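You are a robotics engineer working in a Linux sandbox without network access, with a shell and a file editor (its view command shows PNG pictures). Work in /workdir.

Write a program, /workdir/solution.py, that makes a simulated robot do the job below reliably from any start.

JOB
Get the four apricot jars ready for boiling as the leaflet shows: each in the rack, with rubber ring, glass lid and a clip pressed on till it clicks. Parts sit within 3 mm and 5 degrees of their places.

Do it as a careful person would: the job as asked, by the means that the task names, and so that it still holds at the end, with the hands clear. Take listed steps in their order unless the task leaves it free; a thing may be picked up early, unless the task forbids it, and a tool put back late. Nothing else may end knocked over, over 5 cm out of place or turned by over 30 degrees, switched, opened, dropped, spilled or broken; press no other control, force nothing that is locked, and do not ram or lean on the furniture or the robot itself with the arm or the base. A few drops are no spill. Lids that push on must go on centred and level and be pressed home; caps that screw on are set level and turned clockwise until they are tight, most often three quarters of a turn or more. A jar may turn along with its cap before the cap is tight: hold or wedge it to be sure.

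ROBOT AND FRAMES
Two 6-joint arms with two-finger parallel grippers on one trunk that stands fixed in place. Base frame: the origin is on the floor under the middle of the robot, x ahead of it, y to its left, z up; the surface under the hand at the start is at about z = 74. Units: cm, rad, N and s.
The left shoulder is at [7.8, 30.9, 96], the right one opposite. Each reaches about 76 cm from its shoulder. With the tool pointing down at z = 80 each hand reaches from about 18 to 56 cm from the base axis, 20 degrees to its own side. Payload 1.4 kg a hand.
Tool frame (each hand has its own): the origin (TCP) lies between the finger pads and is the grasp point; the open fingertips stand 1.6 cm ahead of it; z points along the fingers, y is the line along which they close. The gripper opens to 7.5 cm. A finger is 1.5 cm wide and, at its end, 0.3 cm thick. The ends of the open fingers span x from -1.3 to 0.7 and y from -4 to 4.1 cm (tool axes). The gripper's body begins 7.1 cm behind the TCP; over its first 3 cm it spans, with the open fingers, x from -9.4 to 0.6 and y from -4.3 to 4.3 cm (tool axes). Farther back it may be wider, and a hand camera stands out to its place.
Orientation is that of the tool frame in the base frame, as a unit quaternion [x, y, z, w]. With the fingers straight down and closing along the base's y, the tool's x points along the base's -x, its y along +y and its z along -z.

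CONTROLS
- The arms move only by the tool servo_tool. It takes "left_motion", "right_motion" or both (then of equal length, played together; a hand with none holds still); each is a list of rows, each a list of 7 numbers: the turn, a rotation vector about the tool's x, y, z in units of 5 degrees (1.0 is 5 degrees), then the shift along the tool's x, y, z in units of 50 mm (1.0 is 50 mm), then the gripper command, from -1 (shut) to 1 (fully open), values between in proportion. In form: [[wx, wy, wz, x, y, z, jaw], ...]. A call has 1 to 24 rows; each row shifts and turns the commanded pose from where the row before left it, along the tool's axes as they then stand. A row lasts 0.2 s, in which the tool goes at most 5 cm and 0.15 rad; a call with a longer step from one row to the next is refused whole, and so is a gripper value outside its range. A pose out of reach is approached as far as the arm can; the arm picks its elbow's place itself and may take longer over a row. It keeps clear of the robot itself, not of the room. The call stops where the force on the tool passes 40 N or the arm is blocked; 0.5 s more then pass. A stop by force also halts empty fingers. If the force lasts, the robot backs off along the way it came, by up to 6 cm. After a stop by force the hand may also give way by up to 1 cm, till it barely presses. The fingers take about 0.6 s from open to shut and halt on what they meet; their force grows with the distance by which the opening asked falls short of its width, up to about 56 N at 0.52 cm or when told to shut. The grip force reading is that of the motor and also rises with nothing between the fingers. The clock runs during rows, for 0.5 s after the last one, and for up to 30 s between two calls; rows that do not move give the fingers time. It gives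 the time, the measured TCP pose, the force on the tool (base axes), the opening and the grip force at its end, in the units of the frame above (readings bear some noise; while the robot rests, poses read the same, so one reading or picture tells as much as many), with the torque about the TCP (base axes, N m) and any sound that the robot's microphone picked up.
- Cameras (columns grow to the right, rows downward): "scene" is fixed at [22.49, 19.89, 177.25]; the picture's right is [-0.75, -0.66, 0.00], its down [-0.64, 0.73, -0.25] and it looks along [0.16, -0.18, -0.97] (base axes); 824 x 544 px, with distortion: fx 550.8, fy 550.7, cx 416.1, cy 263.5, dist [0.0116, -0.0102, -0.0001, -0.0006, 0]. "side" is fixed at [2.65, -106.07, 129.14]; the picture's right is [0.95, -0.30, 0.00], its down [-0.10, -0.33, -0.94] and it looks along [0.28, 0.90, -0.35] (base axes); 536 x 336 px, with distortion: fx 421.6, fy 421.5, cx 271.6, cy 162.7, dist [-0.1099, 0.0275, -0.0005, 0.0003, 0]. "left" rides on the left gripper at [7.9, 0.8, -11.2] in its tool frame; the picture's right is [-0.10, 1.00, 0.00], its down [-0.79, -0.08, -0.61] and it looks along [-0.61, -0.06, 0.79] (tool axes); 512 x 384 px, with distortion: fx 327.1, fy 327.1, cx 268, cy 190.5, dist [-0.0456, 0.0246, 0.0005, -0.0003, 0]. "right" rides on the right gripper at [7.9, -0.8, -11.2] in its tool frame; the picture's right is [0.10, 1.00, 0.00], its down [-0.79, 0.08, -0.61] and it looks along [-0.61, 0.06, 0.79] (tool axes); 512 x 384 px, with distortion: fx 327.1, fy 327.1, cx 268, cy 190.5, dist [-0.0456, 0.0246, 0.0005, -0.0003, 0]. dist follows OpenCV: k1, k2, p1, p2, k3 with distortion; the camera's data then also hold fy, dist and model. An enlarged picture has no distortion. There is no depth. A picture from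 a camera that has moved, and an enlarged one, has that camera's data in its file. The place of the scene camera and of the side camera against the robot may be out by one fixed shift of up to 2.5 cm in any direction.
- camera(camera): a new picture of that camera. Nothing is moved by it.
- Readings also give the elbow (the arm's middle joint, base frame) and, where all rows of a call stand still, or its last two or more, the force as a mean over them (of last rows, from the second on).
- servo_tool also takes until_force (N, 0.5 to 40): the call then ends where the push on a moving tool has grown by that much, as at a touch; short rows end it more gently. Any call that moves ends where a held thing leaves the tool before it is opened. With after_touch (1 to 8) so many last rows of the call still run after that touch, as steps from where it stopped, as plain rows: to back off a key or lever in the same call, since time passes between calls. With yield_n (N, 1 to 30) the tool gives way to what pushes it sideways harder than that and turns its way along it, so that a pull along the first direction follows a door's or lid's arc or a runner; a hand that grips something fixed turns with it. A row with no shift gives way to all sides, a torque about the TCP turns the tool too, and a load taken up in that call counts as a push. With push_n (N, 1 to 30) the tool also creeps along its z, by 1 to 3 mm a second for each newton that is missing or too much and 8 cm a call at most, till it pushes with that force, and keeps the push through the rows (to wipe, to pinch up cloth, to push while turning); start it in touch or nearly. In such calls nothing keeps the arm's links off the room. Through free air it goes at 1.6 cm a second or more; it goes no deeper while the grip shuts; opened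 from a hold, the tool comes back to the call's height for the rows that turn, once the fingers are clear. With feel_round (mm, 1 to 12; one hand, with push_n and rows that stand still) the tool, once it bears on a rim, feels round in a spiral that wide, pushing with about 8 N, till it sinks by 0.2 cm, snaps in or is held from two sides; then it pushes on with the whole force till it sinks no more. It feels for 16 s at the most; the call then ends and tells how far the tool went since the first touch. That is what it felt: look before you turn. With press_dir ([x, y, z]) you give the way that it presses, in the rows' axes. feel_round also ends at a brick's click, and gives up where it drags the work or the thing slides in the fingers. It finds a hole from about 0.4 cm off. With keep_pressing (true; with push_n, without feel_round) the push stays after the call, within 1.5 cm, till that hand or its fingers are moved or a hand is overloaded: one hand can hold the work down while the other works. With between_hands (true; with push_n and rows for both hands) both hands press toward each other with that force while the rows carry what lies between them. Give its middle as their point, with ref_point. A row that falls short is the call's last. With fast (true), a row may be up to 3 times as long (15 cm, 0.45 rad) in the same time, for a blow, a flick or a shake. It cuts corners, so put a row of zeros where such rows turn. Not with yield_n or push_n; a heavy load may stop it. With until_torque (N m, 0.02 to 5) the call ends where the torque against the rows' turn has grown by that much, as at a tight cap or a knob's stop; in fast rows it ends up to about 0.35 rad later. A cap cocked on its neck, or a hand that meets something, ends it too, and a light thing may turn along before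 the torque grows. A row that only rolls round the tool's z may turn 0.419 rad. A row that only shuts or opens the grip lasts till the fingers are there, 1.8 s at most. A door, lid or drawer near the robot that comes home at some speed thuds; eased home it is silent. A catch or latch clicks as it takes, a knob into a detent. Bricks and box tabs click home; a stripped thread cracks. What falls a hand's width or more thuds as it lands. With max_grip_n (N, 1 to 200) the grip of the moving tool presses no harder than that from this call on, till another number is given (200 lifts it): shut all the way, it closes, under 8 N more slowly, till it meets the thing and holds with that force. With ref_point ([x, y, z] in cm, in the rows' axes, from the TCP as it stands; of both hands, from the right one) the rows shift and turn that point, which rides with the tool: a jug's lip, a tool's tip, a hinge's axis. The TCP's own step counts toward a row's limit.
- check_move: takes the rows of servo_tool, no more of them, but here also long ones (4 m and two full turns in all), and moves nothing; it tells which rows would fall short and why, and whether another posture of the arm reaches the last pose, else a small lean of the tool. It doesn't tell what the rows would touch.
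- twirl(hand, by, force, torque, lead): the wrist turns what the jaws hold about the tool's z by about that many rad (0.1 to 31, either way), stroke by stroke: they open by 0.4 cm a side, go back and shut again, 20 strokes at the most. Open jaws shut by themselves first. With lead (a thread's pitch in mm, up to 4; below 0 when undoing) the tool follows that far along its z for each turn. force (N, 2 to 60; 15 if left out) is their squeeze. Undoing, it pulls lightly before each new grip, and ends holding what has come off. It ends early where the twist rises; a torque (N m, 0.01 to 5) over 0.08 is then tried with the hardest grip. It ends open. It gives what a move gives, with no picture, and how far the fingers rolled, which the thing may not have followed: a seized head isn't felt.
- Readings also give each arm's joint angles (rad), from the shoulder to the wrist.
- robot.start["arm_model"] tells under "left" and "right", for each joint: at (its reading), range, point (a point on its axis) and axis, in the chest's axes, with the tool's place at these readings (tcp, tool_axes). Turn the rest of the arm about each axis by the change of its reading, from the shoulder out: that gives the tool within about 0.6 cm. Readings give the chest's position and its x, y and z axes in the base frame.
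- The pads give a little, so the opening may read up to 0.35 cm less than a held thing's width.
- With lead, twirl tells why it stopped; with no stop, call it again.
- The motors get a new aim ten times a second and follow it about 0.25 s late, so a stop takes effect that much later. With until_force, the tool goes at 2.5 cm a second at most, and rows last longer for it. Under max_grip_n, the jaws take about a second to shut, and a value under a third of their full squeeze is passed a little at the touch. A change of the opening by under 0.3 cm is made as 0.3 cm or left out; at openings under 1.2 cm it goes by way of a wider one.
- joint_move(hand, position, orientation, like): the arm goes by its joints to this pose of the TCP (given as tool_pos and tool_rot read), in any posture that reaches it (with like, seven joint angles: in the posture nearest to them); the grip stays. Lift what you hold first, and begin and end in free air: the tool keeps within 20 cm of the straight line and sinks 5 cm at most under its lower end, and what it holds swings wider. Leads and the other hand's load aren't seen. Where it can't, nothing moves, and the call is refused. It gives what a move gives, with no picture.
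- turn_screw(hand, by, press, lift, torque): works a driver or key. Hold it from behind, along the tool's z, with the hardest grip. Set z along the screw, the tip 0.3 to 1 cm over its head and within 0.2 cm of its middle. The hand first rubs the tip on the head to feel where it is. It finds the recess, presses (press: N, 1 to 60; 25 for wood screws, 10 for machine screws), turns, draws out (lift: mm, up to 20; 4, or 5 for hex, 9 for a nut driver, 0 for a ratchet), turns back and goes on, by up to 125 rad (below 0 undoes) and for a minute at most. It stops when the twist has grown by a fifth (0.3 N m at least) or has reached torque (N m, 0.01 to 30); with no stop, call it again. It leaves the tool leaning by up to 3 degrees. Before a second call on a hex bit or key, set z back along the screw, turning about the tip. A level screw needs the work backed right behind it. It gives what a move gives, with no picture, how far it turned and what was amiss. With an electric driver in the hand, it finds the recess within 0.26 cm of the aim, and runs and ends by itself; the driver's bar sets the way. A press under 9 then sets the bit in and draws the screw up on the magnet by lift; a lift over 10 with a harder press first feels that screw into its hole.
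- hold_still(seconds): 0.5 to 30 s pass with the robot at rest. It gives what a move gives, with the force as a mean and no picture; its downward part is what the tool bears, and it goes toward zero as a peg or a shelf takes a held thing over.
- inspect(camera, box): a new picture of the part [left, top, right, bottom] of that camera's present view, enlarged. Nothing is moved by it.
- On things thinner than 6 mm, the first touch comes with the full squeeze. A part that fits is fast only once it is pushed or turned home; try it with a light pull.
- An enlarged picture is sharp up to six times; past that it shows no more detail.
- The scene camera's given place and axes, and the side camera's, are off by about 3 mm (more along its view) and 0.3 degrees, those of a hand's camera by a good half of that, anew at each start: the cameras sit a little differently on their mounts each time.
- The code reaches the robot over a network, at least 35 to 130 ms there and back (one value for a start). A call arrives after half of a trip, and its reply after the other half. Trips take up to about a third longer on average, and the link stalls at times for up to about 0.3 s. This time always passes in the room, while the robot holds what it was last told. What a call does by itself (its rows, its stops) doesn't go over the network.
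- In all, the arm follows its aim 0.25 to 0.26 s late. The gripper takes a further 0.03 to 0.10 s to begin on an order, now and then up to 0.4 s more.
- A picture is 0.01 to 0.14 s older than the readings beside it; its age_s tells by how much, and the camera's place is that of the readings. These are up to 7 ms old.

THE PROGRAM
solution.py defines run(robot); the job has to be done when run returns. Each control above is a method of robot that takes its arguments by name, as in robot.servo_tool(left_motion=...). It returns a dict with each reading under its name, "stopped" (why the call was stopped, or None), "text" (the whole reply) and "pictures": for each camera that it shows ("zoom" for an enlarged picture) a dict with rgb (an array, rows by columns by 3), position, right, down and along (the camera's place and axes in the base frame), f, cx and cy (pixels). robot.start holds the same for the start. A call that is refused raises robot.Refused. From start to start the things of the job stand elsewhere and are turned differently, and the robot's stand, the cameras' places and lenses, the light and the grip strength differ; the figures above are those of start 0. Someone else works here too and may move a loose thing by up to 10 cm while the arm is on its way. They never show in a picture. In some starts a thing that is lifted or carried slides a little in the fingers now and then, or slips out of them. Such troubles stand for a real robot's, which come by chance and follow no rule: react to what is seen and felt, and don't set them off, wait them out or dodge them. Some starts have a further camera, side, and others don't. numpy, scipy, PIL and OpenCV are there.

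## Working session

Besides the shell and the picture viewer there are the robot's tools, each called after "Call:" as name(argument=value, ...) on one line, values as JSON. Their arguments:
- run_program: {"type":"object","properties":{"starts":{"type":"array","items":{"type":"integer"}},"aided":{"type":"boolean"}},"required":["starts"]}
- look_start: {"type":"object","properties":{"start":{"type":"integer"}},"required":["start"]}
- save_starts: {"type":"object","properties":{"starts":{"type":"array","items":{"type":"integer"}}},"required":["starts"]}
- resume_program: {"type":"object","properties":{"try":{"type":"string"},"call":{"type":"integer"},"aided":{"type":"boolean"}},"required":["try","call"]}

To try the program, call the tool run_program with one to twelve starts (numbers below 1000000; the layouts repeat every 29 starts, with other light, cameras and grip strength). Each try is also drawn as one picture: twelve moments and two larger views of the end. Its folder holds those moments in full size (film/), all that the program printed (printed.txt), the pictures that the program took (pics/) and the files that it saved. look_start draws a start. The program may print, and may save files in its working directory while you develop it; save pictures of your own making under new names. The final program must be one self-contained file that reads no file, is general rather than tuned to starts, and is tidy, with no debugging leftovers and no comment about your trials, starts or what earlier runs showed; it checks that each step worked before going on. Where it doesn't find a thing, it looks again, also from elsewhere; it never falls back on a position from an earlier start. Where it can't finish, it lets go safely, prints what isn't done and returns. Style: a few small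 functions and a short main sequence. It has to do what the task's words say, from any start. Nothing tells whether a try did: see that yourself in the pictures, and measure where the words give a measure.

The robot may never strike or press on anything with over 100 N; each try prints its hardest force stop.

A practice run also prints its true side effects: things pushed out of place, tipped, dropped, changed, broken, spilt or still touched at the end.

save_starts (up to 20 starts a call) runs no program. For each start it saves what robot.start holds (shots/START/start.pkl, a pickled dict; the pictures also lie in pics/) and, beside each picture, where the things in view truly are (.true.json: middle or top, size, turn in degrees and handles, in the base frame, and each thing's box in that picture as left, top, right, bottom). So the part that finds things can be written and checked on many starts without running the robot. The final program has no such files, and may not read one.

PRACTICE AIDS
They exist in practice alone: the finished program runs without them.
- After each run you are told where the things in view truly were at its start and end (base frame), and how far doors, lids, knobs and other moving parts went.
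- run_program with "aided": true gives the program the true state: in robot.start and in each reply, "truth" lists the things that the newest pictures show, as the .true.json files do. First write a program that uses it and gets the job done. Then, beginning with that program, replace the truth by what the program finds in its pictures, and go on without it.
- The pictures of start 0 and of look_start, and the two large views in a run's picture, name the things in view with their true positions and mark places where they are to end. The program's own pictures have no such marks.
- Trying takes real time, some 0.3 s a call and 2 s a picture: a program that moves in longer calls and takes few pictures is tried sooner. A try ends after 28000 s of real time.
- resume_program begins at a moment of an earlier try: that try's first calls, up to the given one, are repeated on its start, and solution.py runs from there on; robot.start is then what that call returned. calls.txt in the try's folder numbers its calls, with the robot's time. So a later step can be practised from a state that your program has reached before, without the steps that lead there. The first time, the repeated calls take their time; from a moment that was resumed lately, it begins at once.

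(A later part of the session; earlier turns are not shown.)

```bash
cd /workdir && cat src/p3*.py
```

```text
# ---------------------------------------------------------------- the arms

SHOULDER_OUT, UPPER_ARM, FOREARM, WRIST = 2.0, 26.4, np.array([-6.0, 0, 24.5]), 7.4
HAND = np.array([4.4, 0, 16.63])
LOWEST = np.array([-2.4, -1.45, 0.45, -1.47, -1.47, -2.0])
HIGHEST = np.array([2.4, 1.98, 2.95, 1.47, 1.47, 2.0])
FRICTION = np.array([0.005, 0.026, 0.019, 0.016, 0.014, 0.012])
BREAKAWAY = np.array([0.015, 0.03, 0.035, 0, 0, 0])
STIFFNESS = np.array([80, 80, 80, 13, 13, 13])
STROKE = [1, 3, 4, 5]
OPEN = 7.5
# Expected size of the errors: joint zeros, sag, backlash, place of the arm, turn and shift of the hand.
ERROR_SIZE = np.r_[[0.02, 0.04, 0.04, 0.05, 0.05, 0.05], [0.01] * 5, [0.002] * 6, [1.5, 1.5, 0.7], [0.01] * 3, [0.15] * 3]


def forward(u, base):
    R = rot(Z * u[0])
    p = base + R @ X * SHOULDER_OUT
    for angle, link in zip(u[1:4], (Z * UPPER_ARM, FOREARM, Z * WRIST)):
        R = R @ rot(Y * angle)
        p = p + R @ link
    R = R @ rot(X * u[4]) @ rot(Z * u[5])
    return pose(R, p + R @ HAND)


def inverse(T, base):
    """Joint angles for a tool pose, or None if it is too far."""
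    w = T[:3, 3] - T[:3, :3] @ HAND - base
    swing = heading(w)
    R = rot(-Z * swing) @ T[:3, :3]
    pitch = np.arctan2(R[0, 2], R[2, 2]) % (2 * np.pi)
    r, z = np.hypot(*w[:2]) - SHOULDER_OUT - WRIST * np.sin(pitch), w[2] - WRIST * np.cos(pitch)
    fore = norm(FOREARM)
    bend = (r * r + z * z - UPPER_ARM ** 2 - fore ** 2) / (2 * UPPER_ARM * fore)
    if abs(bend) > 1:
        return None
    shoulder = np.arctan2(r, z) - np.arctan2(fore * np.sqrt(1 - bend ** 2), UPPER_ARM + fore * bend)
    elbow = np.arccos(bend) - np.arctan2(FOREARM[0], FOREARM[2])
    return np.array([swing, shoulder, elbow, pitch - shoulder - elbow,
                     -np.arcsin(np.clip(R[1, 2], -1, 1)), np.arctan2(R[1, 0], R[1, 1])])


def bending(u, slack, error):
    """How far the links stand from the motors' angles."""
    upper, fore, hand = np.sin(np.cumsum(u[1:4]) - [0, 0.24, 0])
    sideways = np.sin(u[4]) * np.cos(u[1:4].sum())
    sag = error[6:11]
    return (error[:6] + error[11:17] * slack
            + [0, sag[0] * (upper - 0.5) + sag[1] * (fore - 1), sag[2] * (fore - 1), sag[3] * hand, sag[4] * sideways, 0])


class Arm:
    """One arm. Its poses are true poses in the room, not the motors' readings."""

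    def __init__(self, robot, side):
        self.robot, self.side = robot, side
        self.base = np.array(robot.start["chest position"]) + robot.start["arm_model"][side]["point"][0]
        self.base[2] = robot.start["chest position"][2]
        self.error = np.zeros(len(ERROR_SIZE))
        self.sightings = []
        self.way, self.slack = np.zeros(6, int), np.zeros(6)
        self.lead = np.outer([0, 1, -1], FRICTION)  # indexed by a joint's way: at rest, forward, backward
        self.asked, self.white, self.snapped = OPEN, np.zeros(3), False
        self.load, self.grip, self.source = None, None, None
        self.take(robot.start)
        self.command, self.unsure = self.read, True
        self.wide = View(robot.start["pictures"][side])
        self.mount = inv(self.read) @ self.wide.given

    def take(self, reply):
        """Note the readings. The joint angles are refined by the tool's pose, which reads finer."""
        self.reply, self.width = reply, reply[self.side + "_width"]
        self.snapped |= "snap" in reply["text"]
        self.read = pose(Rotation.from_quat(reply[self.side + "_tool_rot"]).as_matrix(), reply[self.side + "_tool_pos"])
        sign = 1 if self.side == "right" else -1
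        u = (np.delete(reply[self.side + "_joint angles"], 2) - np.eye(6)[4] * np.pi / 2) * [sign, 1, 1, 1, sign, sign]

        def errors(change):
            gap = inv(self.read) @ forward(u + change, self.base)
            return np.r_[change, rotvec(gap), gap[:3, 3] / 12]

        self.u = u + step_to_zero(errors, 6)

    def model(self, u, slack, error):
        return forward(u + bending(u, slack, error), self.base + error[17:20]) @ pose(rot(error[20:23]), error[23:26])

    @property
    def T(self):
        return self.model(self.u, self.slack, self.error)

    def solve(self, T, margin=0.0):
        """Motor angles that put the tool at T, or None."""
        error = self.error
        u = inverse(T @ inv(pose(rot(error[20:23]), error[23:26])), self.base + error[17:20])
        if u is None:
            return None
        u = u - bending(u - error[:6], self.slack, error)
        return u if (u > LOWEST + margin).all() and (u < HIGHEST - margin).all() else None

    def misfit(self, sighting, error):
        u, slack, seen, root = sighting
        gap = seen @ self.model(u, slack, error) @ self.mount
        return root @ np.r_[cv2.Rodrigues(gap[:3, :3])[0].ravel(), gap[:3, 3]]

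    def learn(self, camera, weight):
        """Refit the arm's errors to one more sighting of its camera's true pose, unless that is far off the others."""
        if len(self.sightings) >= 3 and norm((camera - self.T @ self.mount)[:2, 3]) > 1.2:
            return
        spread = inv(weight) + np.diag([0.0015] * 3 + [0.06] * 3) ** 2
        self.sightings.append((self.u, self.slack, inv(camera), np.linalg.cholesky(inv(spread)).T))
        self.error = least_squares(lambda error: np.concatenate([error / ERROR_SIZE] + [self.misfit(s, error) for s in self.sightings]),
                                   self.error, x_scale=ERROR_SIZE, max_nfev=6).x

    def look(self, points=None):
        """A picture from the hand's camera, enlarged on the given points."""
        self.wide.T = self.T @ self.mount
        if points is None:
            return View(self.robot.camera(camera=self.side)["pictures"][self.side], self.wide.T, self.white)
        return View(self.robot.inspect(camera=self.side, box=self.wide.box(points))["pictures"]["zoom"], self.wide.T, self.white)

    def line(self, start, goal, speed):
        """Joint angles along a straight line that starts and ends gently."""
        A, B = forward(start, self.base), forward(goal, self.base)
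        spin = (goal[0] - goal[5]) - (start[0] - start[5])
        spin += wrap(heading(B[:3, 1]) - heading(A[:3, 1]) - spin) if abs(A[2, 1]) + abs(B[2, 1]) < 0.7 else 0
        level = pose(rot(-Z * spin) @ B[:3, :3], B[:3, 3])
        length = max(norm(B[:3, 3] - A[:3, 3]), 36 * np.hypot(spin, norm(rotvec(inv(A) @ level))))
        count = int(1.3 * length / speed) + 2
        steps = np.arange(1, count + 1) / count
        steps -= 0.8 * np.sin(2 * np.pi * steps) / (2 * np.pi) * min(1.0, 4 / count + 0.3)
        path = []
        for t in steps:
            T = between(A, level, t)
            path.append(inverse(pose(rot(Z * spin * t) @ T[:3, :3], T[:3, 3]), self.base))
        if any(u is None or (u < np.minimum(LOWEST, start) - 0.04).any() or (u > np.maximum(HIGHEST, start) + 0.04).any()
               for u in path):
            return [start + t * (goal - start) for t in steps]
        return path

    def send(self, poses, **options):
        """Lead the commanded pose through poses; tells whether the robot stopped short."""
        jaw = 2 * self.asked / OPEN - 1
        rows = []
        for goal in poses:
            start, step = self.command, inv(self.command) @ goal
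            parts = int(max(norm(step[:3, 3]) / 4.8, norm(rotvec(step)) / 0.145)) + 1
            for k in range(parts):
                T = between(start, goal, (k + 1) / parts)
                step, self.command = inv(self.command) @ T, T
                rows.append([float(v) for v in (*rotvec(step) / (5 * DEG), *step[:3, 3] / 5, jaw)])
        for k in range(0, len(rows), 24):
            self.take(self.robot.servo_tool(**{self.side + "_motion": rows[k:k + 24]}, **options))
            stopped = self.reply["stopped"] or "out of reach" in self.reply["text"]
            if stopped:
                self.command, self.unsure = self.read, True
                return stopped
        return False

    def follow(self, path):
        """Run along joint angles, adding to each command what the joint's friction takes away."""
        start, last, way, run, poses = self.u, self.u, self.way * [1, 0, 0, 1, 1, 1], np.zeros(6), []
        for u in path:
            step = np.where(np.abs(u - last) > 0.0007, u - last, 0)
            run = np.where(step * way < 0, 0, run) + np.abs(step)
            way, last = np.where(step == 0, way, np.sign(step)).astype(int), last + step
            command = last + self.lead[way, range(6)]
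            command[2] = max(command[2], 0.3)
            poses.append(forward(command, self.base))
        stopped = self.send(poses + poses[-1:])
        self.slack = np.where((way != 0) & ((np.abs(self.u - start) > 0.002) | (run > 0.02)), way, self.slack)
        if not stopped and len(path) <= 6:
            telling = np.where(way == 0, self.way == 0, run > BREAKAWAY)
            lead = self.lead[way, range(6)] + 0.7 * telling * np.clip(last - self.u, -0.02, 0.02)
            self.lead[way, range(6)] = way * FRICTION + np.clip(lead - way * FRICTION, -0.025, 0.025)
        self.way = way
        return stopped

    def path(self, goals, speed=3.5):
        """Joint angles along straight lines through the goals (speed in cm a row)."""
        path = [self.u]
        for T in goals:
            u = self.solve(T, -0.04)
            if u is None:
                raise Trouble("the %s hand cannot reach %s" % (self.side, T[:3, 3].round(1)))
            path += self.line(path[-1], u, speed)
        return path[1:]

    def go(self, *goals, speed=3.5):
        return self.follow(self.path(goals, speed))

    def bend(self, start, T, point, joints):
        """Angles that bring a point of the hand to its place at T by the given joints alone."""
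        u, level = start.copy(), [1, 1, 1 in joints]
        for _ in range(3):
            slack = np.where(np.abs(u - start) > 0.002, np.sign(u - start), self.slack)

            def gap(change):
                now = self.model(u + change @ np.eye(6)[joints], slack, self.error)
                return np.r_[(apply(T, point) - apply(now, point)) * level,
                             cv2.Rodrigues(T[:3, :3] @ now[:3, :3].T)[0].ravel() * [1, 1, 5]]

            u[joints] += step_to_zero(gap, len(joints))
        return u

    def above(self, T, point, height):
        """The pose from which a stroke of that height ends at T."""
        u = self.solve(T, -0.04)
        if u is None:
            raise Trouble("the %s hand cannot reach %s" % (self.side, T[:3, 3].round(1)))
        u = self.bend(u, shift(Z * height) @ T, point, STROKE)
        return self.model(np.clip(u, LOWEST, HIGHEST), self.slack, self.error)

    def stroke(self, T, point=(0, 0, 0), speed=1.0):
        """A short, exact way up or down. The elbow sticks and slips in small moves, so it stays put."""
        goal = self.bend(self.u, T, point, STROKE)
        count = int(norm(self.miss(T, point)) / speed) + 1
        return self.follow([self.u + (goal - self.u) * (k + 1) / count for k in range(count)])

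    def trim(self, T, point=(0, 0, 0), within=0.07, tries=4):
        """Take out what is left of the level miss with the wrist alone."""
        for _ in range(tries):
            if norm(self.miss(T, point)[:2]) < within and abs(rotvec(T @ inv(self.T))[2]) < 1.0 * DEG:
                break
            self.follow([self.bend(self.u, T, point, STROKE[1:])])

    def bear(self, start, point, forces):
        """Push straight down with a point of the hand, each soft joint led past its start by its share of the force."""
        heights = np.array([apply(forward(start + 1e-4 * nudge, self.base), point)[2] for nudge in np.eye(7, 6)])
        give = (heights[6] - heights[:6]) / 1e-2 / STIFFNESS
        return self.send([forward(start + self.lead[0] + force * give, self.base) for force in forces])

    def miss(self, T, point=(0, 0, 0)):
        return apply(T, point) - apply(self.T, point)

    def jaws(self, width, force=200, rows=1):
        self.asked = float(np.clip(width, 0, OPEN))
        self.send([self.command] * rows, max_grip_n=force)

    def resync(self):
        """In free air: command the present pose outright, so that the command is known again."""
        self.unsure = False
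        self.take(self.robot.joint_move(hand=self.side, position=self.command[:3, 3].tolist(),
                                        orientation=Rotation.from_matrix(self.command[:3, :3]).as_quat().tolist()))
```

```bash
cd /workdir && cat src/p4*.py src/p5*.py
```

```text
# ---------------------------------------------------------------- the things and the room they leave

def circle(radius, z, count=48):
    angles = np.arange(count) * 2 * np.pi / count
    return np.c_[radius * np.cos(angles), radius * np.sin(angles), np.full(count, z)]


def polyline(corners, step):
    """Middles and spans of short pieces of a line through the corners."""
    points, spans = [], []
    for a, b in zip(corners, corners[1:]):
        count = max(1, round(norm(b - a) / step))
        points += [a + (b - a) * (k + 0.5) / count for k in range(count)]
        spans += [(b - a) / count] * count
    return np.array(points), np.array(spans)


# A jar's origin is at its foot, a ring's and a lid's in the middle, a clip's where it bears on the lid.
# A clip's x runs from leg to leg and its y across the strip.
RIM, JAR_TOP, RING_HOLE, PEG, STRIP = 2.9, 8.4, 2.35, 2.07, 0.8
CLIP = np.array([(0.61, 0, 0), (1.42, 0, 0.75), (2.44, 0, 0.75), (3.15, 0, 0.16), (3.15, 0, -1.8), (3.01, 0, -2.11),
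                 (3.29, 0, -2.47)])
CLIP = np.r_[CLIP[::-1] * [-1, 1, 1], CLIP]
FINGER = np.array([(0.65, 0.9, -1.59), (0.65, 0.75, -1.19), (0.65, 0.25, 1.52), (0.65, -0.03, 1.4), (-0.48, 0, 1.54), (-2.11, 0.03, -0.28)])
FINGERS = [(FINGER + Y * OPEN / 2) * [1, side, 1] for side in (1, -1)]
SHAPE = {
    "fingers": np.concatenate(FINGERS),
    "jar": np.concatenate([circle(RIM, z, 20) for z in np.linspace(0, 7.5, 7)] + [circle(r, JAR_TOP, 16) for r in (1.2, 2.3)]),
    "ring": np.r_[circle(RIM, 0.15, 24), circle(RIM, -0.15, 24), circle(1.3, 0, 8)],
    "lid": np.r_[circle(RIM, 0.6, 24), circle(RIM, -0.6, 24), circle(1.5, 0.6, 12)],
    "clip": np.concatenate([polyline(CLIP + Y * y, 0.6)[0] for y in (-STRIP, STRIP)]),
}
SEAT = {"jar": 0.0, "ring": 7.65, "lid": 8.4, "clip": 9.1}
RACK_SHAPE = np.concatenate([circle(3.4, 3.0, 20) + holder for holder in HOLDERS] + [
    polyline(np.array([(x, -3, 4.0), (x, 3, 4.0)]), 0.7)[0] for x in (-11.8, 11.8)])
TRUNK = np.array([(x, y, z) for y in np.arange(-43, 44, 2.0)
                  for x, z in [(16.8, z) for z in (78, 81, 84)] + [(x, 86.8) for x in (16.8, 14, 11, 8)]])
TRUNK = np.concatenate([TRUNK] + [circle(6.0, z, 16) + (7.8, y, 0) for y in (-30.9, 30.9) for z in np.arange(89, 105, 2.5)])
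# Boxes (low and high corner) round the hand, mirrored in y; those of the fingers count from their inner faces.
FINGER_BOXES = np.array([[(-1.2, 0, 0), (0.7, 0.5, 1.57)], [(-2.6, 0, -1.5), (0.8, 0.8, 0)],
                         [(-4.3, 0, -3.5), (0.8, 1.6, -1.5)], [(-7, 0, -7), (0.8, 2.3, -3.5)]])
BODY_BOXES = np.array([[(-9.4, 0, -10), (0.8, 4.8, -7)], [(-8, 0, -14), (-0.8, 3.6, -10)],
                       [(-13, 0, -26), (3, 8, -14)], [(0, 0, -13), (9.6, 2.3, -9.8)]])
HAND_SHAPE = np.concatenate([np.mgrid[tuple(slice(a, b, 1j * (int((b - a) / 2.5) + 2)) for a, b in box.T)].reshape(3, -1).T * [1, side, 1]
                             for box in np.r_[FINGER_BOXES, BODY_BOXES] for side in (1, -1)])
CUBE = np.array(list(itertools.product((-1, 1), repeat=3)))


class Thing:
    def __init__(self, kind, T, score=0.0, colour=1.0):
        self.kind, self.T, self.score, self.colour, self.holder = kind, T, score, colour, None

    @property
    def points(self):
        return apply(self.T, SHAPE[self.kind])

    @property
    def middle(self):
        return self.points.mean(0)

    @property
    def foot(self):
        return np.r_[self.middle[:2], self.points[:, 2].min()]

    @property
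    def tilt(self):
        return np.arccos(np.clip(self.T[2, 2], -1, 1))


def lying(thing):
    return 45 * DEG < thing.tilt < 135 * DEG


def clash(thing, other):
    """Whether two things would have to share their room, so that one of them is an illusion."""
    apart = thing.middle - other.middle
    if other.holder is not None and thing.kind != other.kind and apart[2] > -1 and thing.colour > 0.06:
        return False
    return norm(apart[:2]) < 1.5 + sum(part.kind != "clip" for part in (thing, other))


def clearance(T, opening, obstacles):
    """Least distance from the fingers and from the rest of the hand at T to the obstacle points."""
    near = (obstacles - T[:3, 3]) @ T[:3, :3]
    near = near[norm(near - [-2, 0, -10], axis=1) < 24]
    near[:, 1] = np.abs(near[:, 1])
    boxes = np.r_[FINGER_BOXES + Y * opening / 2, BODY_BOXES]
    outside = np.maximum(boxes[:, :1] - near, near - boxes[:, 1:])
    gaps = (norm(np.maximum(outside, 0), axis=2) + np.minimum(outside.max(2), 0)).min(1, initial=9)
    up = T[2, :3]
    lowest = T[2, 3] + np.minimum(BODY_BOXES[:, 0] * up, BODY_BOXES[:, 1] * up)[:, [0, 2]].sum(1) - BODY_BOXES[:, 1, 1] * abs(up[1])
    return gaps[:4].min(), min(gaps[4:].min(), lowest.min() - MAT + 0.4)


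# ---------------------------------------------------------------- fitting outlines to pictures

# Round edges: radius, height, and which way the two faces beside the edge look (0: seen through glass).
ROUND_EDGES = {
    "jar": [(1.94, 8.4, 0, 0), (1.94, 6.5, 0, 0), (2.87, 7.5, 1, 1), (2.87, 7.0, 1, -1), (2.38, 6.2, 1, 0),
            (2.38, 0.5, 1, -1), (2.77, 0.1, 1, -1)],
    "ring": [(RIM, 0.15, 1, 1), (RIM, -0.15, 1, -1), (RING_HOLE, 0.15, -1, 1), (RING_HOLE, -0.15, -1, -1)],
    "lid": [(2.85, 0.6, 1, 1), (2.85, -0.6, 1, -1), (2.26, 0.6, 0, 0), (2.36, 0.2, 0, 0), (0.77, 0.65, 0, 0)],
}
WALLS = {"jar": [(2.77, 0.4, 6.3), (2.38, 0.5, 6.2)], "ring": [], "lid": [(2.85, -0.5, 0.5)]}
# Cylinders (radius, low, high) whose outlines run just inside and just outside a thing's colour.
PAINT = {"jar": [(2.0, 1.0, 5.8), (2.9, -0.1, 6.8)], "ring": [(2.62, 0.05, 0.1), (3.25, -0.2, 0.2)],
         "lid": [(2.5, 0.3, 0.6), (3.3, -0.6, 0.6)]}
EDGE_LENGTH = {"jar": 60, "ring": 50, "lid": 50, "clip": 30, "fingers": 12}
SHARP_EDGES = {
    "clip": ([polyline(CLIP + Y * y, 0.35) for y in (-STRIP, STRIP)]
             + [polyline([fold - Y * STRIP, fold + Y * STRIP], 0.55) for fold in CLIP]),
    "fingers": [polyline(finger, 0.15) for finger in FINGERS],
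}
# How far a fit may turn (rad) and shift (cm) its guess.
CLOSELY, FREELY, ON_THE_TOP = [0.08] * 3 + [0.4] * 3, [0.1] * 3 + [0.5] * 3, [0.1] * 3 + [0.4, 0.4, 0.15]
RANDOM = np.random.default_rng(0)


def ramp(value, low, high):
    return np.clip((value - low) / (high - low), 0, 1)


def tint(rgb, kind, white):
    """How much each pixel has the colour of that kind of thing, from 0 to 1."""
    r, g, b = np.moveaxis(np.log(cv2.GaussianBlur(np.float32(rgb), (0, 0), 0.8) + 8) - np.float32(white), -1, 0)
    if kind == "jar":
        return ramp(r - b, 0.25, 0.45) * ramp(r - g, 0.1, 0.22) * ramp(g - b - 0.45 * (r - g), -0.02, 0.06)
    if kind == "ring":
        return ramp(r - g, 0.35, 0.6) * ramp(g - b - 0.5 * (r - g), 0.05, -0.05)
    if kind == "lid":
        return ramp(g - (r + b) / 2, 0.04, 0.09) * ramp(g - b, -0.09, -0.02) * ramp(g - b, 0.45, 0.3) * ramp(g - r, 0.0, 0.08)
    if kind == "mat":
        return ramp(b - r, 0.3, 0.45) * ramp(b - g, 0.08, 0.16)
    return np.zeros_like(r)


def edges(rgb):
    """Sharp edges as vectors at twice their angle, faint ones nearly as long as strong ones."""
    logs = cv2.GaussianBlur(np.log(np.float32(rgb) + 20), (0, 0), 0.9)
    gx, gy = [cv2.Sobel(logs, cv2.CV_32F, *order) for order in ((1, 0), (0, 1))]
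    field = cv2.GaussianBlur(np.dstack([(gy * gy - gx * gx).sum(2), -2 * (gx * gy).sum(2)]), (0, 0), 0.8)
    energy = norm(field, axis=2)
    floor = 4 * np.median(energy) + 1e-4
    strength = np.sqrt(energy)
    crest = np.maximum(strength - cv2.GaussianBlur(cv2.erode(strength, np.ones((7, 7))), (0, 0), 2) - 0.5 * np.sqrt(floor), 0)
    return field * (crest / (cv2.dilate(strength, np.ones((5, 5))) + np.sqrt(floor)) * 1.3 / (energy + 1e-9))[..., None]


def arc(eye, radius, z, side, face, rule=np.logical_or):
    points, out = circle(radius, z, int(14 * radius) + 4), circle(1, 0, int(14 * radius) + 4)
    seen = rule(side * ((eye - points) * out).sum(1) >= 0, face * (eye[2] - z) > 0)
    return points[seen], np.cross(Z, out[seen]) * 2 * np.pi * radius / len(points)


def flanks(eye, radius, low, high):
    """The two straight lines in the outline of a cylinder."""
    if norm(eye[:2]) < 1.2 * radius:
        return []
    feet = [rot(Z * (heading(eye) + sign * np.arccos(radius / norm(eye[:2])))) @ X * radius for sign in (1, -1)]
    return [polyline([foot + Z * low, foot + Z * high], 0.45) for foot in feet]


def outline(kind, eye):
    """Short pieces (middles and spans) of the edges seen from an eye, in the thing's own frame."""
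    lines = SHARP_EDGES.get(kind) or ([arc(eye, *edge) for edge in ROUND_EDGES[kind]]
                                      + [line for wall in WALLS[kind] for line in flanks(eye, *wall)])
    return [np.concatenate(part) for part in zip(*lines)]


def marks(view, kind, T):
    """Points of a thing at T with what the picture should hold there: two edge terms and the colour."""
    eye = apply(inv(T), view.T[:3, 3])
    points, spans = outline(kind, eye)
    flat, ends = [view.project(apply(T, p)) @ [1, 1j] / view.scale(T[:3, 3]) for p in (points, points + spans)]
    length, way = np.abs(ends - flat), np.exp(1j * np.angle(ends - flat))
    apart = np.complex64((flat - flat[:, None]) / way[:, None])
    overlap = np.exp(-0.5 * ((apart.real / 0.3) ** 2 + (apart.imag / 0.1) ** 2)) @ length / (0.3 * np.sqrt(2 * np.pi))
    terms = way ** 2 * length / np.maximum(overlap, 1) / EDGE_LENGTH[kind]
    terms = np.c_[terms.real, terms.imag, np.zeros(len(terms))]
    for (radius, low, high), weight in zip(PAINT.get(kind, ()), (0.25, -0.2)):
        lines = [arc(eye, radius, z, 1, face, np.logical_xor) for z, face in ((low, -1), (high, 1))] + flanks(eye, radius, low, high)
        paint = np.concatenate([line[0] for line in lines])
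        points, terms = np.r_[points, paint], np.r_[terms, np.tile(Z * weight / len(paint), (len(paint), 1))]
    return points, np.float32(terms / max(view.inside(view.project(apply(T, points))).mean(), 0.7))


def features(view, kind, blur):
    """The picture's edges and colour, blurred by so many pixels."""
    if "edges" not in view.cache:
        view.cache["edges"] = edges(view.rgb)
    if kind not in view.cache:
        view.cache[kind] = tint(view.rgb, kind, view.white)
    blur = round(max(blur, 0.7), 1)
    if (kind, blur) not in view.cache:
        both = cv2.GaussianBlur(np.float32(np.dstack([view.cache["edges"], view.cache[kind]])), (0, 0), blur)
        both[..., :2] = (both[..., :2] - 0.7 * cv2.blur(both[..., :2], (int(3 * blur + 6) * 2 + 1,) * 2)) * (1 + blur / 4)
        view.cache[kind, blur] = both
    return view.cache[kind, blur]


def fit(view, kind, T, spread, axes=np.eye(3), blurs=(0.12, 0.07, 0.035)):
    """The pose near T that suits the picture best. spread: how far it may be turned and shifted, in the given axes."""
    middle, spread = SHAPE[kind].mean(0), np.asarray(spread, float)
    centre, scale = apply(T, middle), view.scale(apply(T, middle))

    def poses(x):
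        R = Rotation.from_rotvec(x[:, :3] @ axes.T).as_matrix() @ T[:3, :3]
        return R, centre + x[:, 3:] @ axes.T - R @ middle

    def rate(x, points, terms, blur):
        R, p = poses(x)
        pixels = np.float32(view.project(points @ R.transpose(0, 2, 1) + p[:, None]))
        found = cv2.remap(features(view, kind, blur * scale), pixels, None, cv2.INTER_LINEAR)
        return found.reshape(len(x), -1) @ terms.ravel() - 0.004 * ((x / spread) ** 2).sum(1)

    mean, found, ray = np.zeros(6), T, unit(centre - view.T[:3, 3]) @ axes
    for blur in blurs:
        model, weight = marks(view, kind, found), np.diag(1 / spread ** 2 + np.repeat([(1.8 / blur) ** 2, 0.05], 3))
        weight[3:, 3:] += (np.eye(3) - np.outer(ray, ray) * (1 - (3.5 * scale / view.f) ** 2)) / (1.5 * blur) ** 2
        root = np.linalg.cholesky(inv(weight))
        for _ in range(5):
            x = mean + np.r_[np.zeros((1, 6)), RANDOM.standard_normal((99, 6))] @ root.T
            best = x[np.argsort(-rate(x, *model, blur))[:10]]
            moves, mean = best - mean, best.mean(0)
            root = np.linalg.cholesky(0.7 * moves.T @ moves / len(best) + 0.22 * root @ root.T)
        found = pose(*[part[0] for part in poses(mean[None])])
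    points, terms = marks(view, kind, found)
    painted = np.float32(view.project(apply(found, points[terms[:, 2] > 0])))
    colour = cv2.remap(view.cache[kind], painted[None], None, cv2.INTER_LINEAR).mean() if kind in PAINT else 1.0
    return Thing(kind, found, rate(mean[None], points, terms, blurs[-1])[0], colour)


def rests(kind):
    """The ways in which a thing can lie on a level top."""
    if kind == "clip":
        return ([rot(Z * yaw * DEG) @ rot(X * roll * DEG) for yaw in range(0, 360, 12) for roll in (68, 90, 112)]
                + [rot(Z * yaw * DEG) @ rot(X * roll * DEG) for yaw in range(0, 180, 12) for roll in (0, 180)])
    leaning = [rot(axis * 13 * DEG) for axis in circle(1, 0, 8)]
    return [np.eye(3)] + leaning + [rot(axis * np.pi / 2) for axis in circle(1, 0, 30) if kind == "jar"]


def resting(kind, R, spot):
    points = SHAPE[kind] @ R.T
    return pose(R, spot - np.r_[points.mean(0)[:2], points[:, 2].min()])


def likeliest_of(things):
    return max(things, key=lambda thing: thing.score)


def search(view, kind, guesses, within, spread, keep=8):
    """Slide each guessed pose over the picture by up to so many cm, then fit the best of them."""
    centre = apply(guesses[0], SHAPE[kind].mean(0))
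    step = 0.16 * view.scale(centre)
    size, free = 41, int(within / 0.16)
    grid = np.stack(np.meshgrid(*[np.arange(-size - free, size + free + 1)] * 2), -1) * step + view.project(centre)
    patch = cv2.remap(features(view, kind, 1.1 * step), np.float32(grid), None, cv2.INTER_LINEAR)
    found = []
    for T in guesses:
        points, terms = marks(view, kind, T)
        cells = np.clip(np.round((view.project(apply(T, points)) - view.project(centre)) / step).astype(int), -size, size) + size
        template = np.zeros((2 * size + 1, 2 * size + 1, 3), np.float32)
        np.add.at(template, (cells[:, 1], cells[:, 0]), terms)
        _, score, _, place = cv2.minMaxLoc(cv2.matchTemplate(patch, template, cv2.TM_CCORR))
        middle = apply(T, SHAPE[kind].mean(0))
        found.append((score, shift(view.at_height(view.project(middle) + (np.array(place) - free) * step, middle[2])[0] - middle) @ T))
    found.sort(key=lambda f: -f[0])
    rough = sorted((fit(view, kind, T, spread, blurs=(0.12, 0.07)) for _, T in found[:keep]), key=lambda thing: -thing.score)
    return likeliest_of(fit(view, kind, thing.T, spread, blurs=(0.06, 0.035)) for thing in rough[:2])


def both_ways(view, jar):
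    """A jar on its side looks much the same either way round: the fits for the given way and for the other."""
    hinge = shift(apply(jar.T, Z * 3.35))
    across = unit(np.cross(hinge[:3, 3] - view.T[:3, 3], jar.T[:3, 2]))
    return [search(view, "jar", [hinge @ turn(across * (way + tip)) @ inv(hinge) @ jar.T for tip in (0, 0.17, -0.17)],
                   1.0, FREELY) for way in (0, np.pi)]


def recognise(view, kind, guesses, within, spread):
    thing = search(view, kind, guesses, within, spread)
    return likeliest_of(both_ways(view, thing)) if kind == "jar" and lying(thing) else thing
```

```bash
cd /workdir && cat src/p6*.py
```

```text
# ---------------------------------------------------------------- the survey of the table

KINDS = ("jar", "ring", "lid", "clip")
SURE = 0.22
LIKELY = {"jar": 0.33, "ring": 0.3, "lid": 0.27, "clip": 0.23}
MAP_MIDDLE, MAP_HALF, MAP_DENSITY = np.array([49.0, 7.0]), np.array([33.0, 57.0]), 6
FOOTPRINT = {"jar": (0, 2.4), "ring": (2.3, 2.9), "lid": (0, 2.8), "clip": (0, 3.0)}
MID_HEIGHT = {"jar": MAT + 4.2, "ring": MAT + 1.15, "lid": MAT + 0.5, "clip": MAT + 0.5}


def table_map(view, z):
    return view.plan(shift((*MAP_MIDDLE, z)), MAP_HALF, MAP_DENSITY)


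def to_cells(points):
    return np.int32((np.reshape(points, (-1, 3))[:, :2] - MAP_MIDDLE + MAP_HALF) * MAP_DENSITY)


def from_cell(cell, z):
    return np.r_[np.array(cell) / MAP_DENSITY + MAP_MIDDLE - MAP_HALF, z]


def disc(radius):
    return cv2.getStructuringElement(cv2.MORPH_ELLIPSE, (2 * int(radius * MAP_DENSITY) + 1,) * 2)


def blank(image, points, radius):
    for cell in to_cells(points).tolist():
        cv2.circle(image, cell, int(radius * MAP_DENSITY), 0, -1)
    return image


def white_of(view, rack):
    """The colour cast of a camera, read off the steel rack."""
    plate = view.plan(rack, 8, 4).reshape(-1, 3).astype(float)
    logs = np.log(plate[(plate.max(1) > 40) & (plate.max(1) < 245)] + 8)
    return np.median(logs - logs.mean(1, keepdims=True), 0) if len(logs) else np.zeros(3)


def find_mats(view):
    """Frames and half sizes of the blue mats."""
    blue = np.uint8(tint(table_map(view, MAT), "mat", view.white) > 0.5)
    for step, radius in ((cv2.MORPH_OPEN, 0.4), (cv2.MORPH_CLOSE, 3.0)):
        blue = cv2.morphologyEx(blue, step, disc(radius))
    boxes = [cv2.minAreaRect(patch) for patch in cv2.findContours(blue, cv2.RETR_EXTERNAL, cv2.CHAIN_APPROX_SIMPLE)[0]
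             if cv2.contourArea(patch) > 150 * MAP_DENSITY ** 2]
    return [(pose(rot(Z * angle * DEG), from_cell(middle, MAT)), np.array(size) / MAP_DENSITY / 2) for middle, size, angle in boxes]


def find_leaflet(view, rack):
    """Points on the leaflet, which leans back from the nearest long straight edge beyond the rack."""
    half, density, lines = np.array([11.0, 42.0]), 4, []
    for yaw in np.arange(-16, 17) * DEG:
        frame = pose(rot(Z * yaw), (rack[0, 3] + 22, rack[1, 3], TABLE))
        grey = np.log(np.float32(view.plan(frame, half, density)).mean(2) + 8)
        step = cv2.dilate(np.abs(cv2.blur(cv2.Sobel(grey, cv2.CV_32F, 1, 0), (1, 5))), np.ones((1, 2)))
        cover = cv2.blur(ramp(step, 0.1, 0.25), (1, 40 * density), borderType=cv2.BORDER_CONSTANT)
        _, score, _, place = cv2.minMaxLoc(cover - np.float32(0.015 * np.arange(cover.shape[1]) / density))
        lines.append((score, frame @ shift(np.r_[np.array(place) / density - half, 0])))
    foot = max(lines, key=lambda line: line[0])[1]
    return apply(foot, [(0.45 * z, y, z) for z in np.arange(0, 30, 1.8) for y in np.arange(-22, 23, 1.8)])


def table_top(rgb, white):
    """Which cells of a map show the pale table or something on it."""
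    logs = np.log(cv2.GaussianBlur(np.float32(rgb), (0, 0), 1) + 8)
    change = logs - np.median(logs[logs.mean(2) >= np.median(logs[rgb.any(2)].mean(1))], 0)
    top = np.uint8((change.mean(2) > -0.55) & (np.ptp(change, axis=2) < 0.22) | (tint(rgb, "mat", white) > 0.5))
    top = np.pad(top, 40)
    for step, radius in ((cv2.MORPH_OPEN, 0.8), (cv2.MORPH_CLOSE, 5.0), (cv2.MORPH_ERODE, 0.6)):
        top = cv2.morphologyEx(top, step, disc(radius))
    return top[40:-40, 40:-40]


def hints(view, kind):
    """How much each cell of the map speaks for that kind of thing: its colour, or for a clip its corners."""
    rgb = table_map(view, MID_HEIGHT[kind])
    if kind != "clip":
        return np.float32(tint(rgb, kind, view.white) * table_top(rgb, view.white))
    grey = cv2.GaussianBlur(np.log(np.float32(rgb).mean(2) + 20), (0, 0), 0.7)
    return np.clip(np.sqrt(np.abs(cv2.cornerMinEigenVal(grey, 7))), 0, 0.06) * table_top(rgb, view.white)


def likeliest(view, kind, hint, known, doubted):
    """The place that looks most like that kind of thing, apart from where known points show and doubted places."""
    eye, z = view.T[:3, 3], MID_HEIGHT[kind]
    known = known[known[:, 2] < eye[2] - 5]
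    blank(hint, eye + (known - eye) * (z - eye[2]) / (known[:, 2:] - eye[2]), 1.3)
    reach = np.hypot(*np.mgrid[-20:21, -20:21]) / MAP_DENSITY
    evidence = cv2.filter2D(hint, -1, np.float32((reach >= FOOTPRINT[kind][0]) & (reach <= FOOTPRINT[kind][1])))
    return from_cell(cv2.minMaxLoc(blank(evidence, doubted, 2.5))[3], z)


class SceneCamera:
    """The fixed camera. The room's frame is its own, set to the height at which the rack stands."""

    def __init__(self, robot):
        self.robot, self.lift, self.white, self.wide = robot, 0.0, np.zeros(3), None

    def look(self, points=None):
        """A picture, enlarged on the given points."""
        if points is None:
            view = self.wide = View(self.robot.camera(camera="scene")["pictures"]["scene"])
        else:
            view = View(self.robot.inspect(camera="scene", box=self.wide.box(points))["pictures"]["zoom"])
        view.T, view.white = shift(Z * self.lift) @ view.given, self.white
        return view


class Room:
    """What is known of the table and the things on it."""

    def __init__(self, robot):
        self.scene, self.left, self.right = SceneCamera(robot), Arm(robot, "left"), Arm(robot, "right")
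        self.rack, self.things, self.mats, self.pegs, self.leaflet = None, [], [], [], np.zeros((0, 3))
        self.mirages, self.touched, self.unease = [], set(), 0.0

    def floor(self, points):
        """Height of whatever lies flat under the points."""
        heights = np.full(np.shape(points)[:-1], TABLE)
        for frame, half in self.mats:
            heights[(np.abs((points - frame[:3, 3]) @ frame[:3, :2]) < half).all(-1)] = MAT
        heights[norm((points - self.rack[:3, 3])[..., :2], axis=-1) < 11.3] = PLATE
        return heights

    def obstacles(self, *but):
        return np.concatenate([TRUNK + self.left.error[17:20], self.leaflet, apply(self.rack, RACK_SHAPE)]
                              + [thing.points for thing in self.things if thing not in but])

    def stack(self, holder):
        return [thing for thing in self.things if thing.holder == holder]

    def due(self, holder):
        """The kind of thing that comes next in a holder; None when it is complete."""
        return (*KINDS, None)[len(self.stack(holder))]

    def beneath(self, point):
        """The seated things right under a point."""
        return [thing for thing in self.things if thing.holder is not None and norm((thing.middle - point)[:2]) < 4.5]

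    def loose(self, kind):
        return [thing for thing in self.things if thing.kind == kind and thing.holder is None]

    def missing(self, kind):
        return len(HOLDERS) - sum(thing.kind == kind for thing in self.things)

    def seat(self, kind, holder):
        """Where that kind of thing belongs in a holder: on the axis of the jar, if that is there."""
        T, stack = self.rack @ shift(HOLDERS[holder] + Z * SEAT[kind]), self.stack(holder)
        return pose(T[:3, :3], np.r_[stack[0].T[:2, 3], T[2, 3]]) if stack else T

    def settle(self, thing, holder):
        """Note that a thing sits in its seat."""
        thing.T, thing.holder = self.seat(thing.kind, holder), holder
        self.touched.discard(holder)

    def doubt(self, holder):
        """Note that the top part in a holder may have come loose."""
        for thing in self.stack(holder)[-1:]:
            thing.holder = None
            self.touched.add(holder)

    def find_rack(self):
        wide = self.scene.look()
        for middle in (rough_rack(wide), None if self.rack is None else self.rack[:3, 3]):
            rack = None if middle is None else fit_rack(self.scene.look(middle + CUBE * [13, 13, 1]), middle)
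            if rack is not None:
                break
        else:
            raise Trouble("the rack is not in sight")
        if self.rack is None:
            self.scene.lift, self.scene.white = PLATE - rack[2, 3], white_of(wide, rack)
            self.rack = shift(Z * self.scene.lift) @ rack
            self.scene.look()
            return
        rack = pose(rack[:3, :3], wide.at_height(wide.project(rack[:3, 3]), PLATE)[0])
        rack = rack if rack[:3, 0] @ self.rack[:3, 0] > 0 else rack @ turn(Z * np.pi)
        for thing in self.things:
            thing.T = rack @ inv(self.rack) @ thing.T
        self.rack = rack

    def identify(self, camera, kinds, spot):
        """Note the thing of one of these kinds that rests about there; tells whether the camera shows a new one."""
        view = camera.look(spot + Z * 2.5 + CUBE * [6.5, 6.5, 2.5])
        thing = likeliest_of(recognise(view, kind, [resting(kind, R, spot + Z * (kind == "ring")) for R in rests(kind)],
                                       2.5, ON_THE_TOP) for kind in kinds)
        if thing.score < LIKELY[thing.kind] or any(clash(thing, other) for other in self.things + self.mirages):
            return False
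        self.things.append(thing)
        return True

    def find(self, camera, wide, kinds, tries):
        """Look closely at the likeliest places in a whole picture, till all things of these kinds are known."""
        hint, doubted = hints(wide, kinds[-1]), []
        hands = [apply(arm.T, HAND_SHAPE) for arm in (self.left, self.right)]
        busy = [apply(self.rack, 1.1 * DISC)] + self.pegs if "clip" in kinds else []
        while any(map(self.missing, kinds)) and len(doubted) < tries:
            place = likeliest(wide, kinds[-1], hint, np.concatenate([self.obstacles()] + hands + busy), doubted)
            if not self.identify(camera, list(filter(self.missing, kinds)), np.r_[place[:2], self.floor(place)]):
                doubted.append(place)

    def survey(self):
        """Find the rack, the mats, the leaflet and the loose things anew. The arms have to be parked."""
        former = [thing for thing in self.things if thing.holder is None and not self.beneath(thing.middle)]
        self.things = [thing for thing in self.things if thing.holder is not None]
        self.find_rack()
        if not self.mats:
            self.mats, self.leaflet = find_mats(self.scene.wide), find_leaflet(self.scene.wide, self.rack)
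        for holder in self.touched:
            kind = self.due(holder)
            self.identify(self.scene, [kind], Thing(kind, self.seat(kind, holder)).foot - Z * (kind == "ring"))
        for thing in former:
            if self.missing(thing.kind):
                self.identify(self.scene, [thing.kind], np.r_[thing.middle[:2], self.floor(thing.middle)])
        for kinds, tries in ((["ring"], 3), (["jar"], 3), (["lid"], 3), (KINDS, 6)):
            self.find(self.scene, self.scene.wide, kinds, tries)
            self.pegs = self.pegs or [ring.points for ring in self.loose("ring")]
```

```bash
cd /workdir && cat src/p7*.py
```

```text
# ---------------------------------------------------------------- choosing grips and ways

# A grip: the tool's pose in the thing's frame, the point between the pads that counts, the opening
# for the approach, the squeeze, and the openings at which the thing is held properly.
Grip = collections.namedtuple("Grip", "T pad opening force widths")
Move = collections.namedtuple("Move", "rating arm thing grip goals goal")
HOVER = 6.0
YAWS = np.arange(0, 360, 15) * DEG
LEANS = np.arange(0.05, 0.86, 0.1)
PARK = {"left": aim(1.3, 0.35, (15, 62, 100)), "right": aim(-1.1, 0.35, (21, -60, 100))}
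MEETING_PLACES = list(itertools.product((33, 39), (-9, -1), (93, 99)))
FINGER_LOWS = np.r_[FINGER, [(-7, 0, -6)]]


def grip_at(frame, pad, opening, force, widths):
    return Grip(frame @ shift(-np.array(pad, float)), np.array(pad, float), opening, force, widths)


def clip_by_legs(frame):
    return grip_at(shift(-Z * 0.9) @ frame, (0, 0, 0.75), OPEN, 45, (6.0, 6.9))


def grips(room, thing, handover=False):
    """Groups of grips; those of one group leave the same choice of poses for setting the thing down."""
    kind = thing.kind
    if kind == "jar":
        leans = np.outer([1, -1], [0.6, 0.75, 0.9, 1.05, 1.57, 1.9, 2.2]).ravel() if lying(thing) else np.arange(0.05, 1.4, 0.1)
        height = 4.4 if lying(thing) else 6.6
        return [[grip_at(aim(yaw, lean, Z * height), (0, 0, 0), OPEN, 40, (5.1, 6.0)) for yaw in YAWS] for lean in leans]
    if kind == "lid":
        return [[grip_at(aim(yaw, lean), (0.2, 0, 1.2), OPEN, 20, (5.3, 6.0)) for yaw in YAWS]
                for lean in np.r_[-0.45:0.7:0.1, 0.7:1.1:0.03]]
    if kind == "ring":
        mat = min(room.mats, key=lambda mat: norm(mat[0][:3, 3] - thing.middle))[0] if room.mats else np.eye(4)
        yaws = heading(mat[:3, 0] @ thing.T[:3, :3]) + np.add.outer(np.arange(4) * 90, [0, -12, 12]).ravel() * DEG
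        return [[grip_at(aim(yaw, lean) @ shift(Y * side * 2.67), (0.1, 0, 1.2), 1.1, 15, (0.2, 0.8)) for yaw in yaws]
                for lean in LEANS[1:] for side in (1, -1)]
    upward = turn(-X * np.round(np.arctan2(*thing.T[2, 1:3]) / (np.pi / 2)) * np.pi / 2)
    pinches = [grip_at(upward @ aim(yaw, 0, Z * 0.3) @ turn(X * roll) @ turn(-Y * lean), (0.05, 0, 1.0), 2.3, 25, (0.05, 1.1))
               for yaw in (0, np.pi) for lean in np.r_[-0.55:0.8:0.1] for roll in (0, 0.2, -0.2, 0.4, -0.4) if lying(thing)]
    if handover:
        return [[grip for grip in pinches if grip.T[2, 1] > 0 and grip.T[0, 2] * grip.T[0, 0] < -0.1]]
    spans = [clip_by_legs(upward @ aim(yaw, lean)) for yaw in (np.pi / 2, -np.pi / 2) for lean in np.r_[-0.45:1.0:0.1]]
    return [[grip] for grip in pinches + spans]


def astride(grip):
    """For a ring: the tool's pose with the open fingers on either side of it, nearer the one opposite the grip."""
    return grip.T @ shift(Y * inv(grip.T)[1, 3] * (1 - 0.5 / 2.67))


def ease(room, arm, T, opening, obstacles):
    """How comfortably the hand stands at T; minus infinity if it cannot."""
    u = arm.solve(T, 0.05)
    if u is None:
        return -np.inf
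    tips = apply(T, np.concatenate([(FINGER_LOWS + Y * opening / 2) * [1, side, 1] for side in (1, -1)]))
    fingers, body = clearance(T, opening, obstacles)
    height = (tips[:, 2] - room.floor(tips)).min()
    if fingers < 0.25 or body < 0.8 or height < -0.55:
        return -np.inf
    margin = np.minimum(u - LOWEST, HIGHEST - u).min()
    return (1.5 * min(fingers, 1.2) + 0.5 * min(body, 3) + 2 * min(height, 0.1) + 4 * min(margin, 0.35)
            - 0.3 * abs(u[4]) - 0.2 * abs(u[5]) + room.unease * RANDOM.standard_normal())


def best(options, rate):
    """The highest rating and the option that has it."""
    return max(((rate(option), option) for option in options), key=lambda rated: rated[0], default=(-np.inf, None))


def best_goal(room, arm, thing, held, opening, goals):
    """The best of the goals for a thing whose pose in the tool's frame is held."""
    obstacles = room.obstacles(thing, *room.beneath(goals[0][:3, 3]))
    return best(goals, lambda goal: ease(room, arm, goal @ inv(held), opening, obstacles))


def plan_move(room, arm, thing, goals):
    """The best way for one arm to take a thing to one of the goals (None: to the other hand)."""
    obstacles, moves = room.obstacles(thing, *room.beneath(thing.middle)), []

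    def rate(grip):
        rating = ease(room, arm, thing.T @ grip.T, grip.opening, obstacles) - 1.5 * abs(np.arcsin(-grip.T[2, 0]) - 0.35) * (thing.kind != "clip")
        if thing.kind == "clip" and lying(thing):
            rating -= 4 * abs(grip.T[2, 2]) + abs(grip.T[1, 0] + 0.25)
        return min(rating, ease(room, arm, thing.T @ astride(grip), OPEN, obstacles)) if thing.kind == "ring" else rating

    for group in grips(room, thing, handover=goals is None):
        rating, grip = best(group, rate)
        if rating > -np.inf:
            end, goal = (0, None) if goals is None else best_goal(room, arm, thing, inv(grip.T), grip.opening, goals)
            moves.append(Move(rating + end, arm, thing, grip, goals, goal))
    rating, move = best(moves, lambda move: move.rating)
    return move if rating > -np.inf else None


def best_move(room, moves):
    return best(filter(None, moves), lambda move: move.rating + (move.arm is room.left))[1]


def turned(T, kind):
    """The poses that are as good as T for that kind of thing."""
    return [T @ turn(Z * yaw) for yaw in ((0, np.pi) if kind == "clip" else YAWS)]


def plan_direct(room, thing, holder):
    """The move that ends in the holder, for a clip on its side by way of both hands."""
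    if thing.kind == "clip" and lying(thing):
        return plan_move(room, room.right, thing, None)
    seats = turned(room.seat(thing.kind, holder), thing.kind)
    return best_move(room, [plan_move(room, arm, thing, seats) for arm in (room.left, room.right)])


def free_spots(room, thing, near):
    """Flat, empty places between the mats' outer edges, the nearest first."""
    corners = [apply(frame, CUBE * np.r_[half, 0]) for frame, half in room.mats] + [apply(room.rack, circle(11, 0))]
    hull, taken = cv2.convexHull(np.float32(np.concatenate(corners)[:, :2])), cKDTree(np.concatenate([room.obstacles(thing)] + room.pegs)[:, :2])
    radius, spots = 5.0 if thing.kind == "jar" else 4.0, []
    for spot in sorted(np.mgrid[20:66:1.5, -40:56:1.5, 0:1].reshape(3, -1).T, key=lambda spot: norm(spot[:2] - near)):
        if (cv2.pointPolygonTest(hull, spot[:2].tolist(), True) > 2 and taken.query(spot[:2])[0] > radius + 1.5
                and all(norm(spot - other) > 5 for other in spots)):
            heights = room.floor(spot + circle(radius, 0, 16))
            if np.ptp(heights) == 0 and heights[0] != PLATE:
                spots.append(spot)
                yield spot + Z * heights[0]


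def stagings(room, thing, spot):
    """Sets of resting poses at a spot from which the thing is easier to take, the most useful first."""
    kind, ahead = thing.kind, heading(spot - (room.left if thing.kind == "jar" else room.right).base)
    if kind != "clip":
        sets = [[rot(Z * yaw) for yaw in YAWS]]
        if kind == "lid":
            sets.append([rot(Z * yaw) @ thing.T[:3, :3] for yaw in YAWS])
        if kind == "jar" and lying(thing):
            sets.append([rot(Z * (ahead + way)) @ rot(X * np.pi / 2) @ rot(Z * yaw) for way in (0, np.pi) for yaw in YAWS])
    elif lying(thing):
        sets = [[rot(Z * (ahead + yaw * DEG)) @ rot(X * np.pi / 2) @ rot(Z * flip) for yaw in yaws for flip in (0, np.pi)]
                for yaws in ((180, 160, 200), (135, 225), (110, 250), (80, 280))]
    else:
        rolls = np.array([80, 68, 58]) if thing.tilt < 1 else np.array([100, 112, 122])
        sets = [[rot(Z * yaw) @ rot(X * way * roll * DEG) for yaw in YAWS for way in (1, -1)] for roll in rolls]
    return [[resting(kind, R, spot) for R in turns] for turns in sets]


def settled(kind, T):
    """How a thing comes to rest when let go at T: a clip that leans far enough falls on its side."""
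    if kind == "lid":
        return resting(kind, np.eye(3), Thing(kind, T).foot)
    if kind != "clip" or not lying(Thing(kind, T)):
        return T
    back = unit(T[:3, 2] * [1, 1, 0])
    return resting(kind, np.c_[np.cross(Z, back), Z, back], Thing(kind, T).foot)


def plan_detour(room, thing, holder):
    """A move to a free spot, if possible to one from which the thing can go straight to the holder."""
    arms = (room.left, room.right)[::1 if thing.kind in ("jar", "ring") else -1]
    near = {"jar": (42, 30), "ring": (42, 30), "lid": (37, 0), "clip": (38, -22)}[thing.kind]
    moves, start = [], thing.T
    for arm, spot in itertools.product(arms, list(itertools.islice(free_spots(room, thing, near), 5))):
        move = next(filter(None, (plan_move(room, arm, thing, goals) for goals in stagings(room, thing, spot))), None)
        if move:
            thing.T = settled(thing.kind, move.goal)
            onward, thing.T = plan_direct(room, thing, holder), start
            if onward:
                return move
            moves.append(move)
    return moves[0] if moves else None


def plan(room, kind, holder):
    """The next move towards getting a thing of that kind into the holder."""
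    things = room.loose(kind)
    stray = [thing for thing in things if room.beneath(thing.middle) or norm((thing.middle - room.rack[:3, 3])[:2]) < 11]
    for choice in (stray, things):
        move = best_move(room, [plan_direct(room, thing, holder) for thing in choice])
        move = move or next(filter(None, (plan_detour(room, thing, holder) for thing in choice)), None)
        if move:
            return move
    raise Trouble("no %s can be taken" % kind)


def plan_take(room, holder):
    """The left hand's grip for the clip in the right hand, and its goals: the seat, or else a stand for the right hand."""
    clip, hand = room.right.load, apply(shift(Z * 100) @ inv(room.right.load.T), HAND_SHAPE)
    stands = ([resting("clip", rot(Z * yaw * DEG), spot) for yaw in (75, 90, 105, 255, 270, 285)] for spot in free_spots(room, clip, (38, -2)))
    for goals in itertools.chain([turned(room.seat("clip", holder), "clip")], itertools.islice(stands, 5)):
        rating, grip = best([clip_by_legs(aim(np.pi / 2, lean)) for lean in LEANS], lambda grip: (
            best_goal(room, room.left, clip, inv(grip.T), OPEN, goals)[0] + 1.5 * grip.T[2, 0]
            + 3 * min(*clearance(shift(Z * 100) @ grip.T, OPEN, hand), 1)))
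        if rating > -np.inf:
            return grip, goals
    raise Trouble("the left hand has no place for a clip")


def plan_meeting(room, grip):
    """A pose in which the right hand holds its clip level, so that the left hand can come down on it with that grip."""
    clip, obstacles = room.right.load, room.obstacles()

    def rate(T):
        if room.right.solve(T, 0.1) is None:
            return -np.inf
        take, higher, hover = [shift(Z * up) @ T @ clip.T @ grip.T for up in (0, 3, HOVER)]
        eases = [ease(room, room.right, T, 1, obstacles)] + [ease(room, room.left, U, OPEN, obstacles) for U in (take, hover)]
        return min(eases) + min(*clearance(higher, OPEN, apply(T, HAND_SHAPE)), 2) - 1.5 * take[2, 2]

    rating, T = best([pose(rot(Z * yaw) @ rot(X * tilt * DEG), place) @ inv(clip.T)
                      for place in MEETING_PLACES for yaw in YAWS for tilt in range(0, 61, 15)], rate)
    if rating == -np.inf:
        raise Trouble("the clip cannot be handed over")
    return T


def raised(arm, T, height):
    """A pose within reach at that height, above T or a little nearer to the shoulder."""
    inward = unit((arm.base - T[:3, 3]) * [1, 1, 0])
    for back, tip in ((0, 0), (3, 0), (0, 0.2), (6, 0), (0, 0.4), (10, 0), (15, 0), (6, 0.4)):
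        via = pose(rot(np.cross(Z, inward) * tip) @ T[:3, :3], T[:3, 3] + Z * (height - T[2, 3]) + inward * back)
        if arm.solve(via, 0.03) is not None:
            return [via]
    return []


def leeway(arm, T, obstacles):
    """Least distance from the hand at T and its load to the obstacles (a tree of points)."""
    load = obstacles.query(apply(T, arm.load.points), distance_upper_bound=4)[0].min() if arm.load else np.inf
    return min(*clearance(T, arm.width, obstacles.data), load)


def travel(room, arm, goal):
    """Go to a pose by a way that keeps the hand and its load clear of everything."""
    if norm(arm.T - goal) < 0.01:
        return
    if arm.unsure:
        arm.resync()
    other = room.right if arm is room.left else room.left
    obstacles, ways = cKDTree(np.r_[room.obstacles(), apply(other.T, HAND_SHAPE)]), []
    for height in (0, 86, 91, 96, 101, 106):
        vias = [via for T in (arm.T, goal) if T[2, 3] < height - 1 for via in raised(arm, T, height)]
        if vias or not height:
            path = arm.path(vias + [goal])
            gaps = np.array([leeway(arm, arm.model(u, arm.slack, arm.error), obstacles)
                             for a, b in zip([arm.u] + path, path) for u in ((a + b) / 2, b)])
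            ways.append(((np.maximum(3 - gaps, 0) ** 3).sum() + 0.1 * len(path), gaps, path))
            if gaps.min() >= 3:
                break
    _, gaps, path = min(ways, key=lambda way: way[0])
    if gaps.min() < min(0.6, gaps[0], gaps[-1]) - 0.3:
        raise Trouble("the %s hand has no clear way" % arm.side)
    if arm.follow(path) or norm(arm.miss(goal)) > 3:
        raise Trouble("the %s hand was held up on its way" % arm.side)
```

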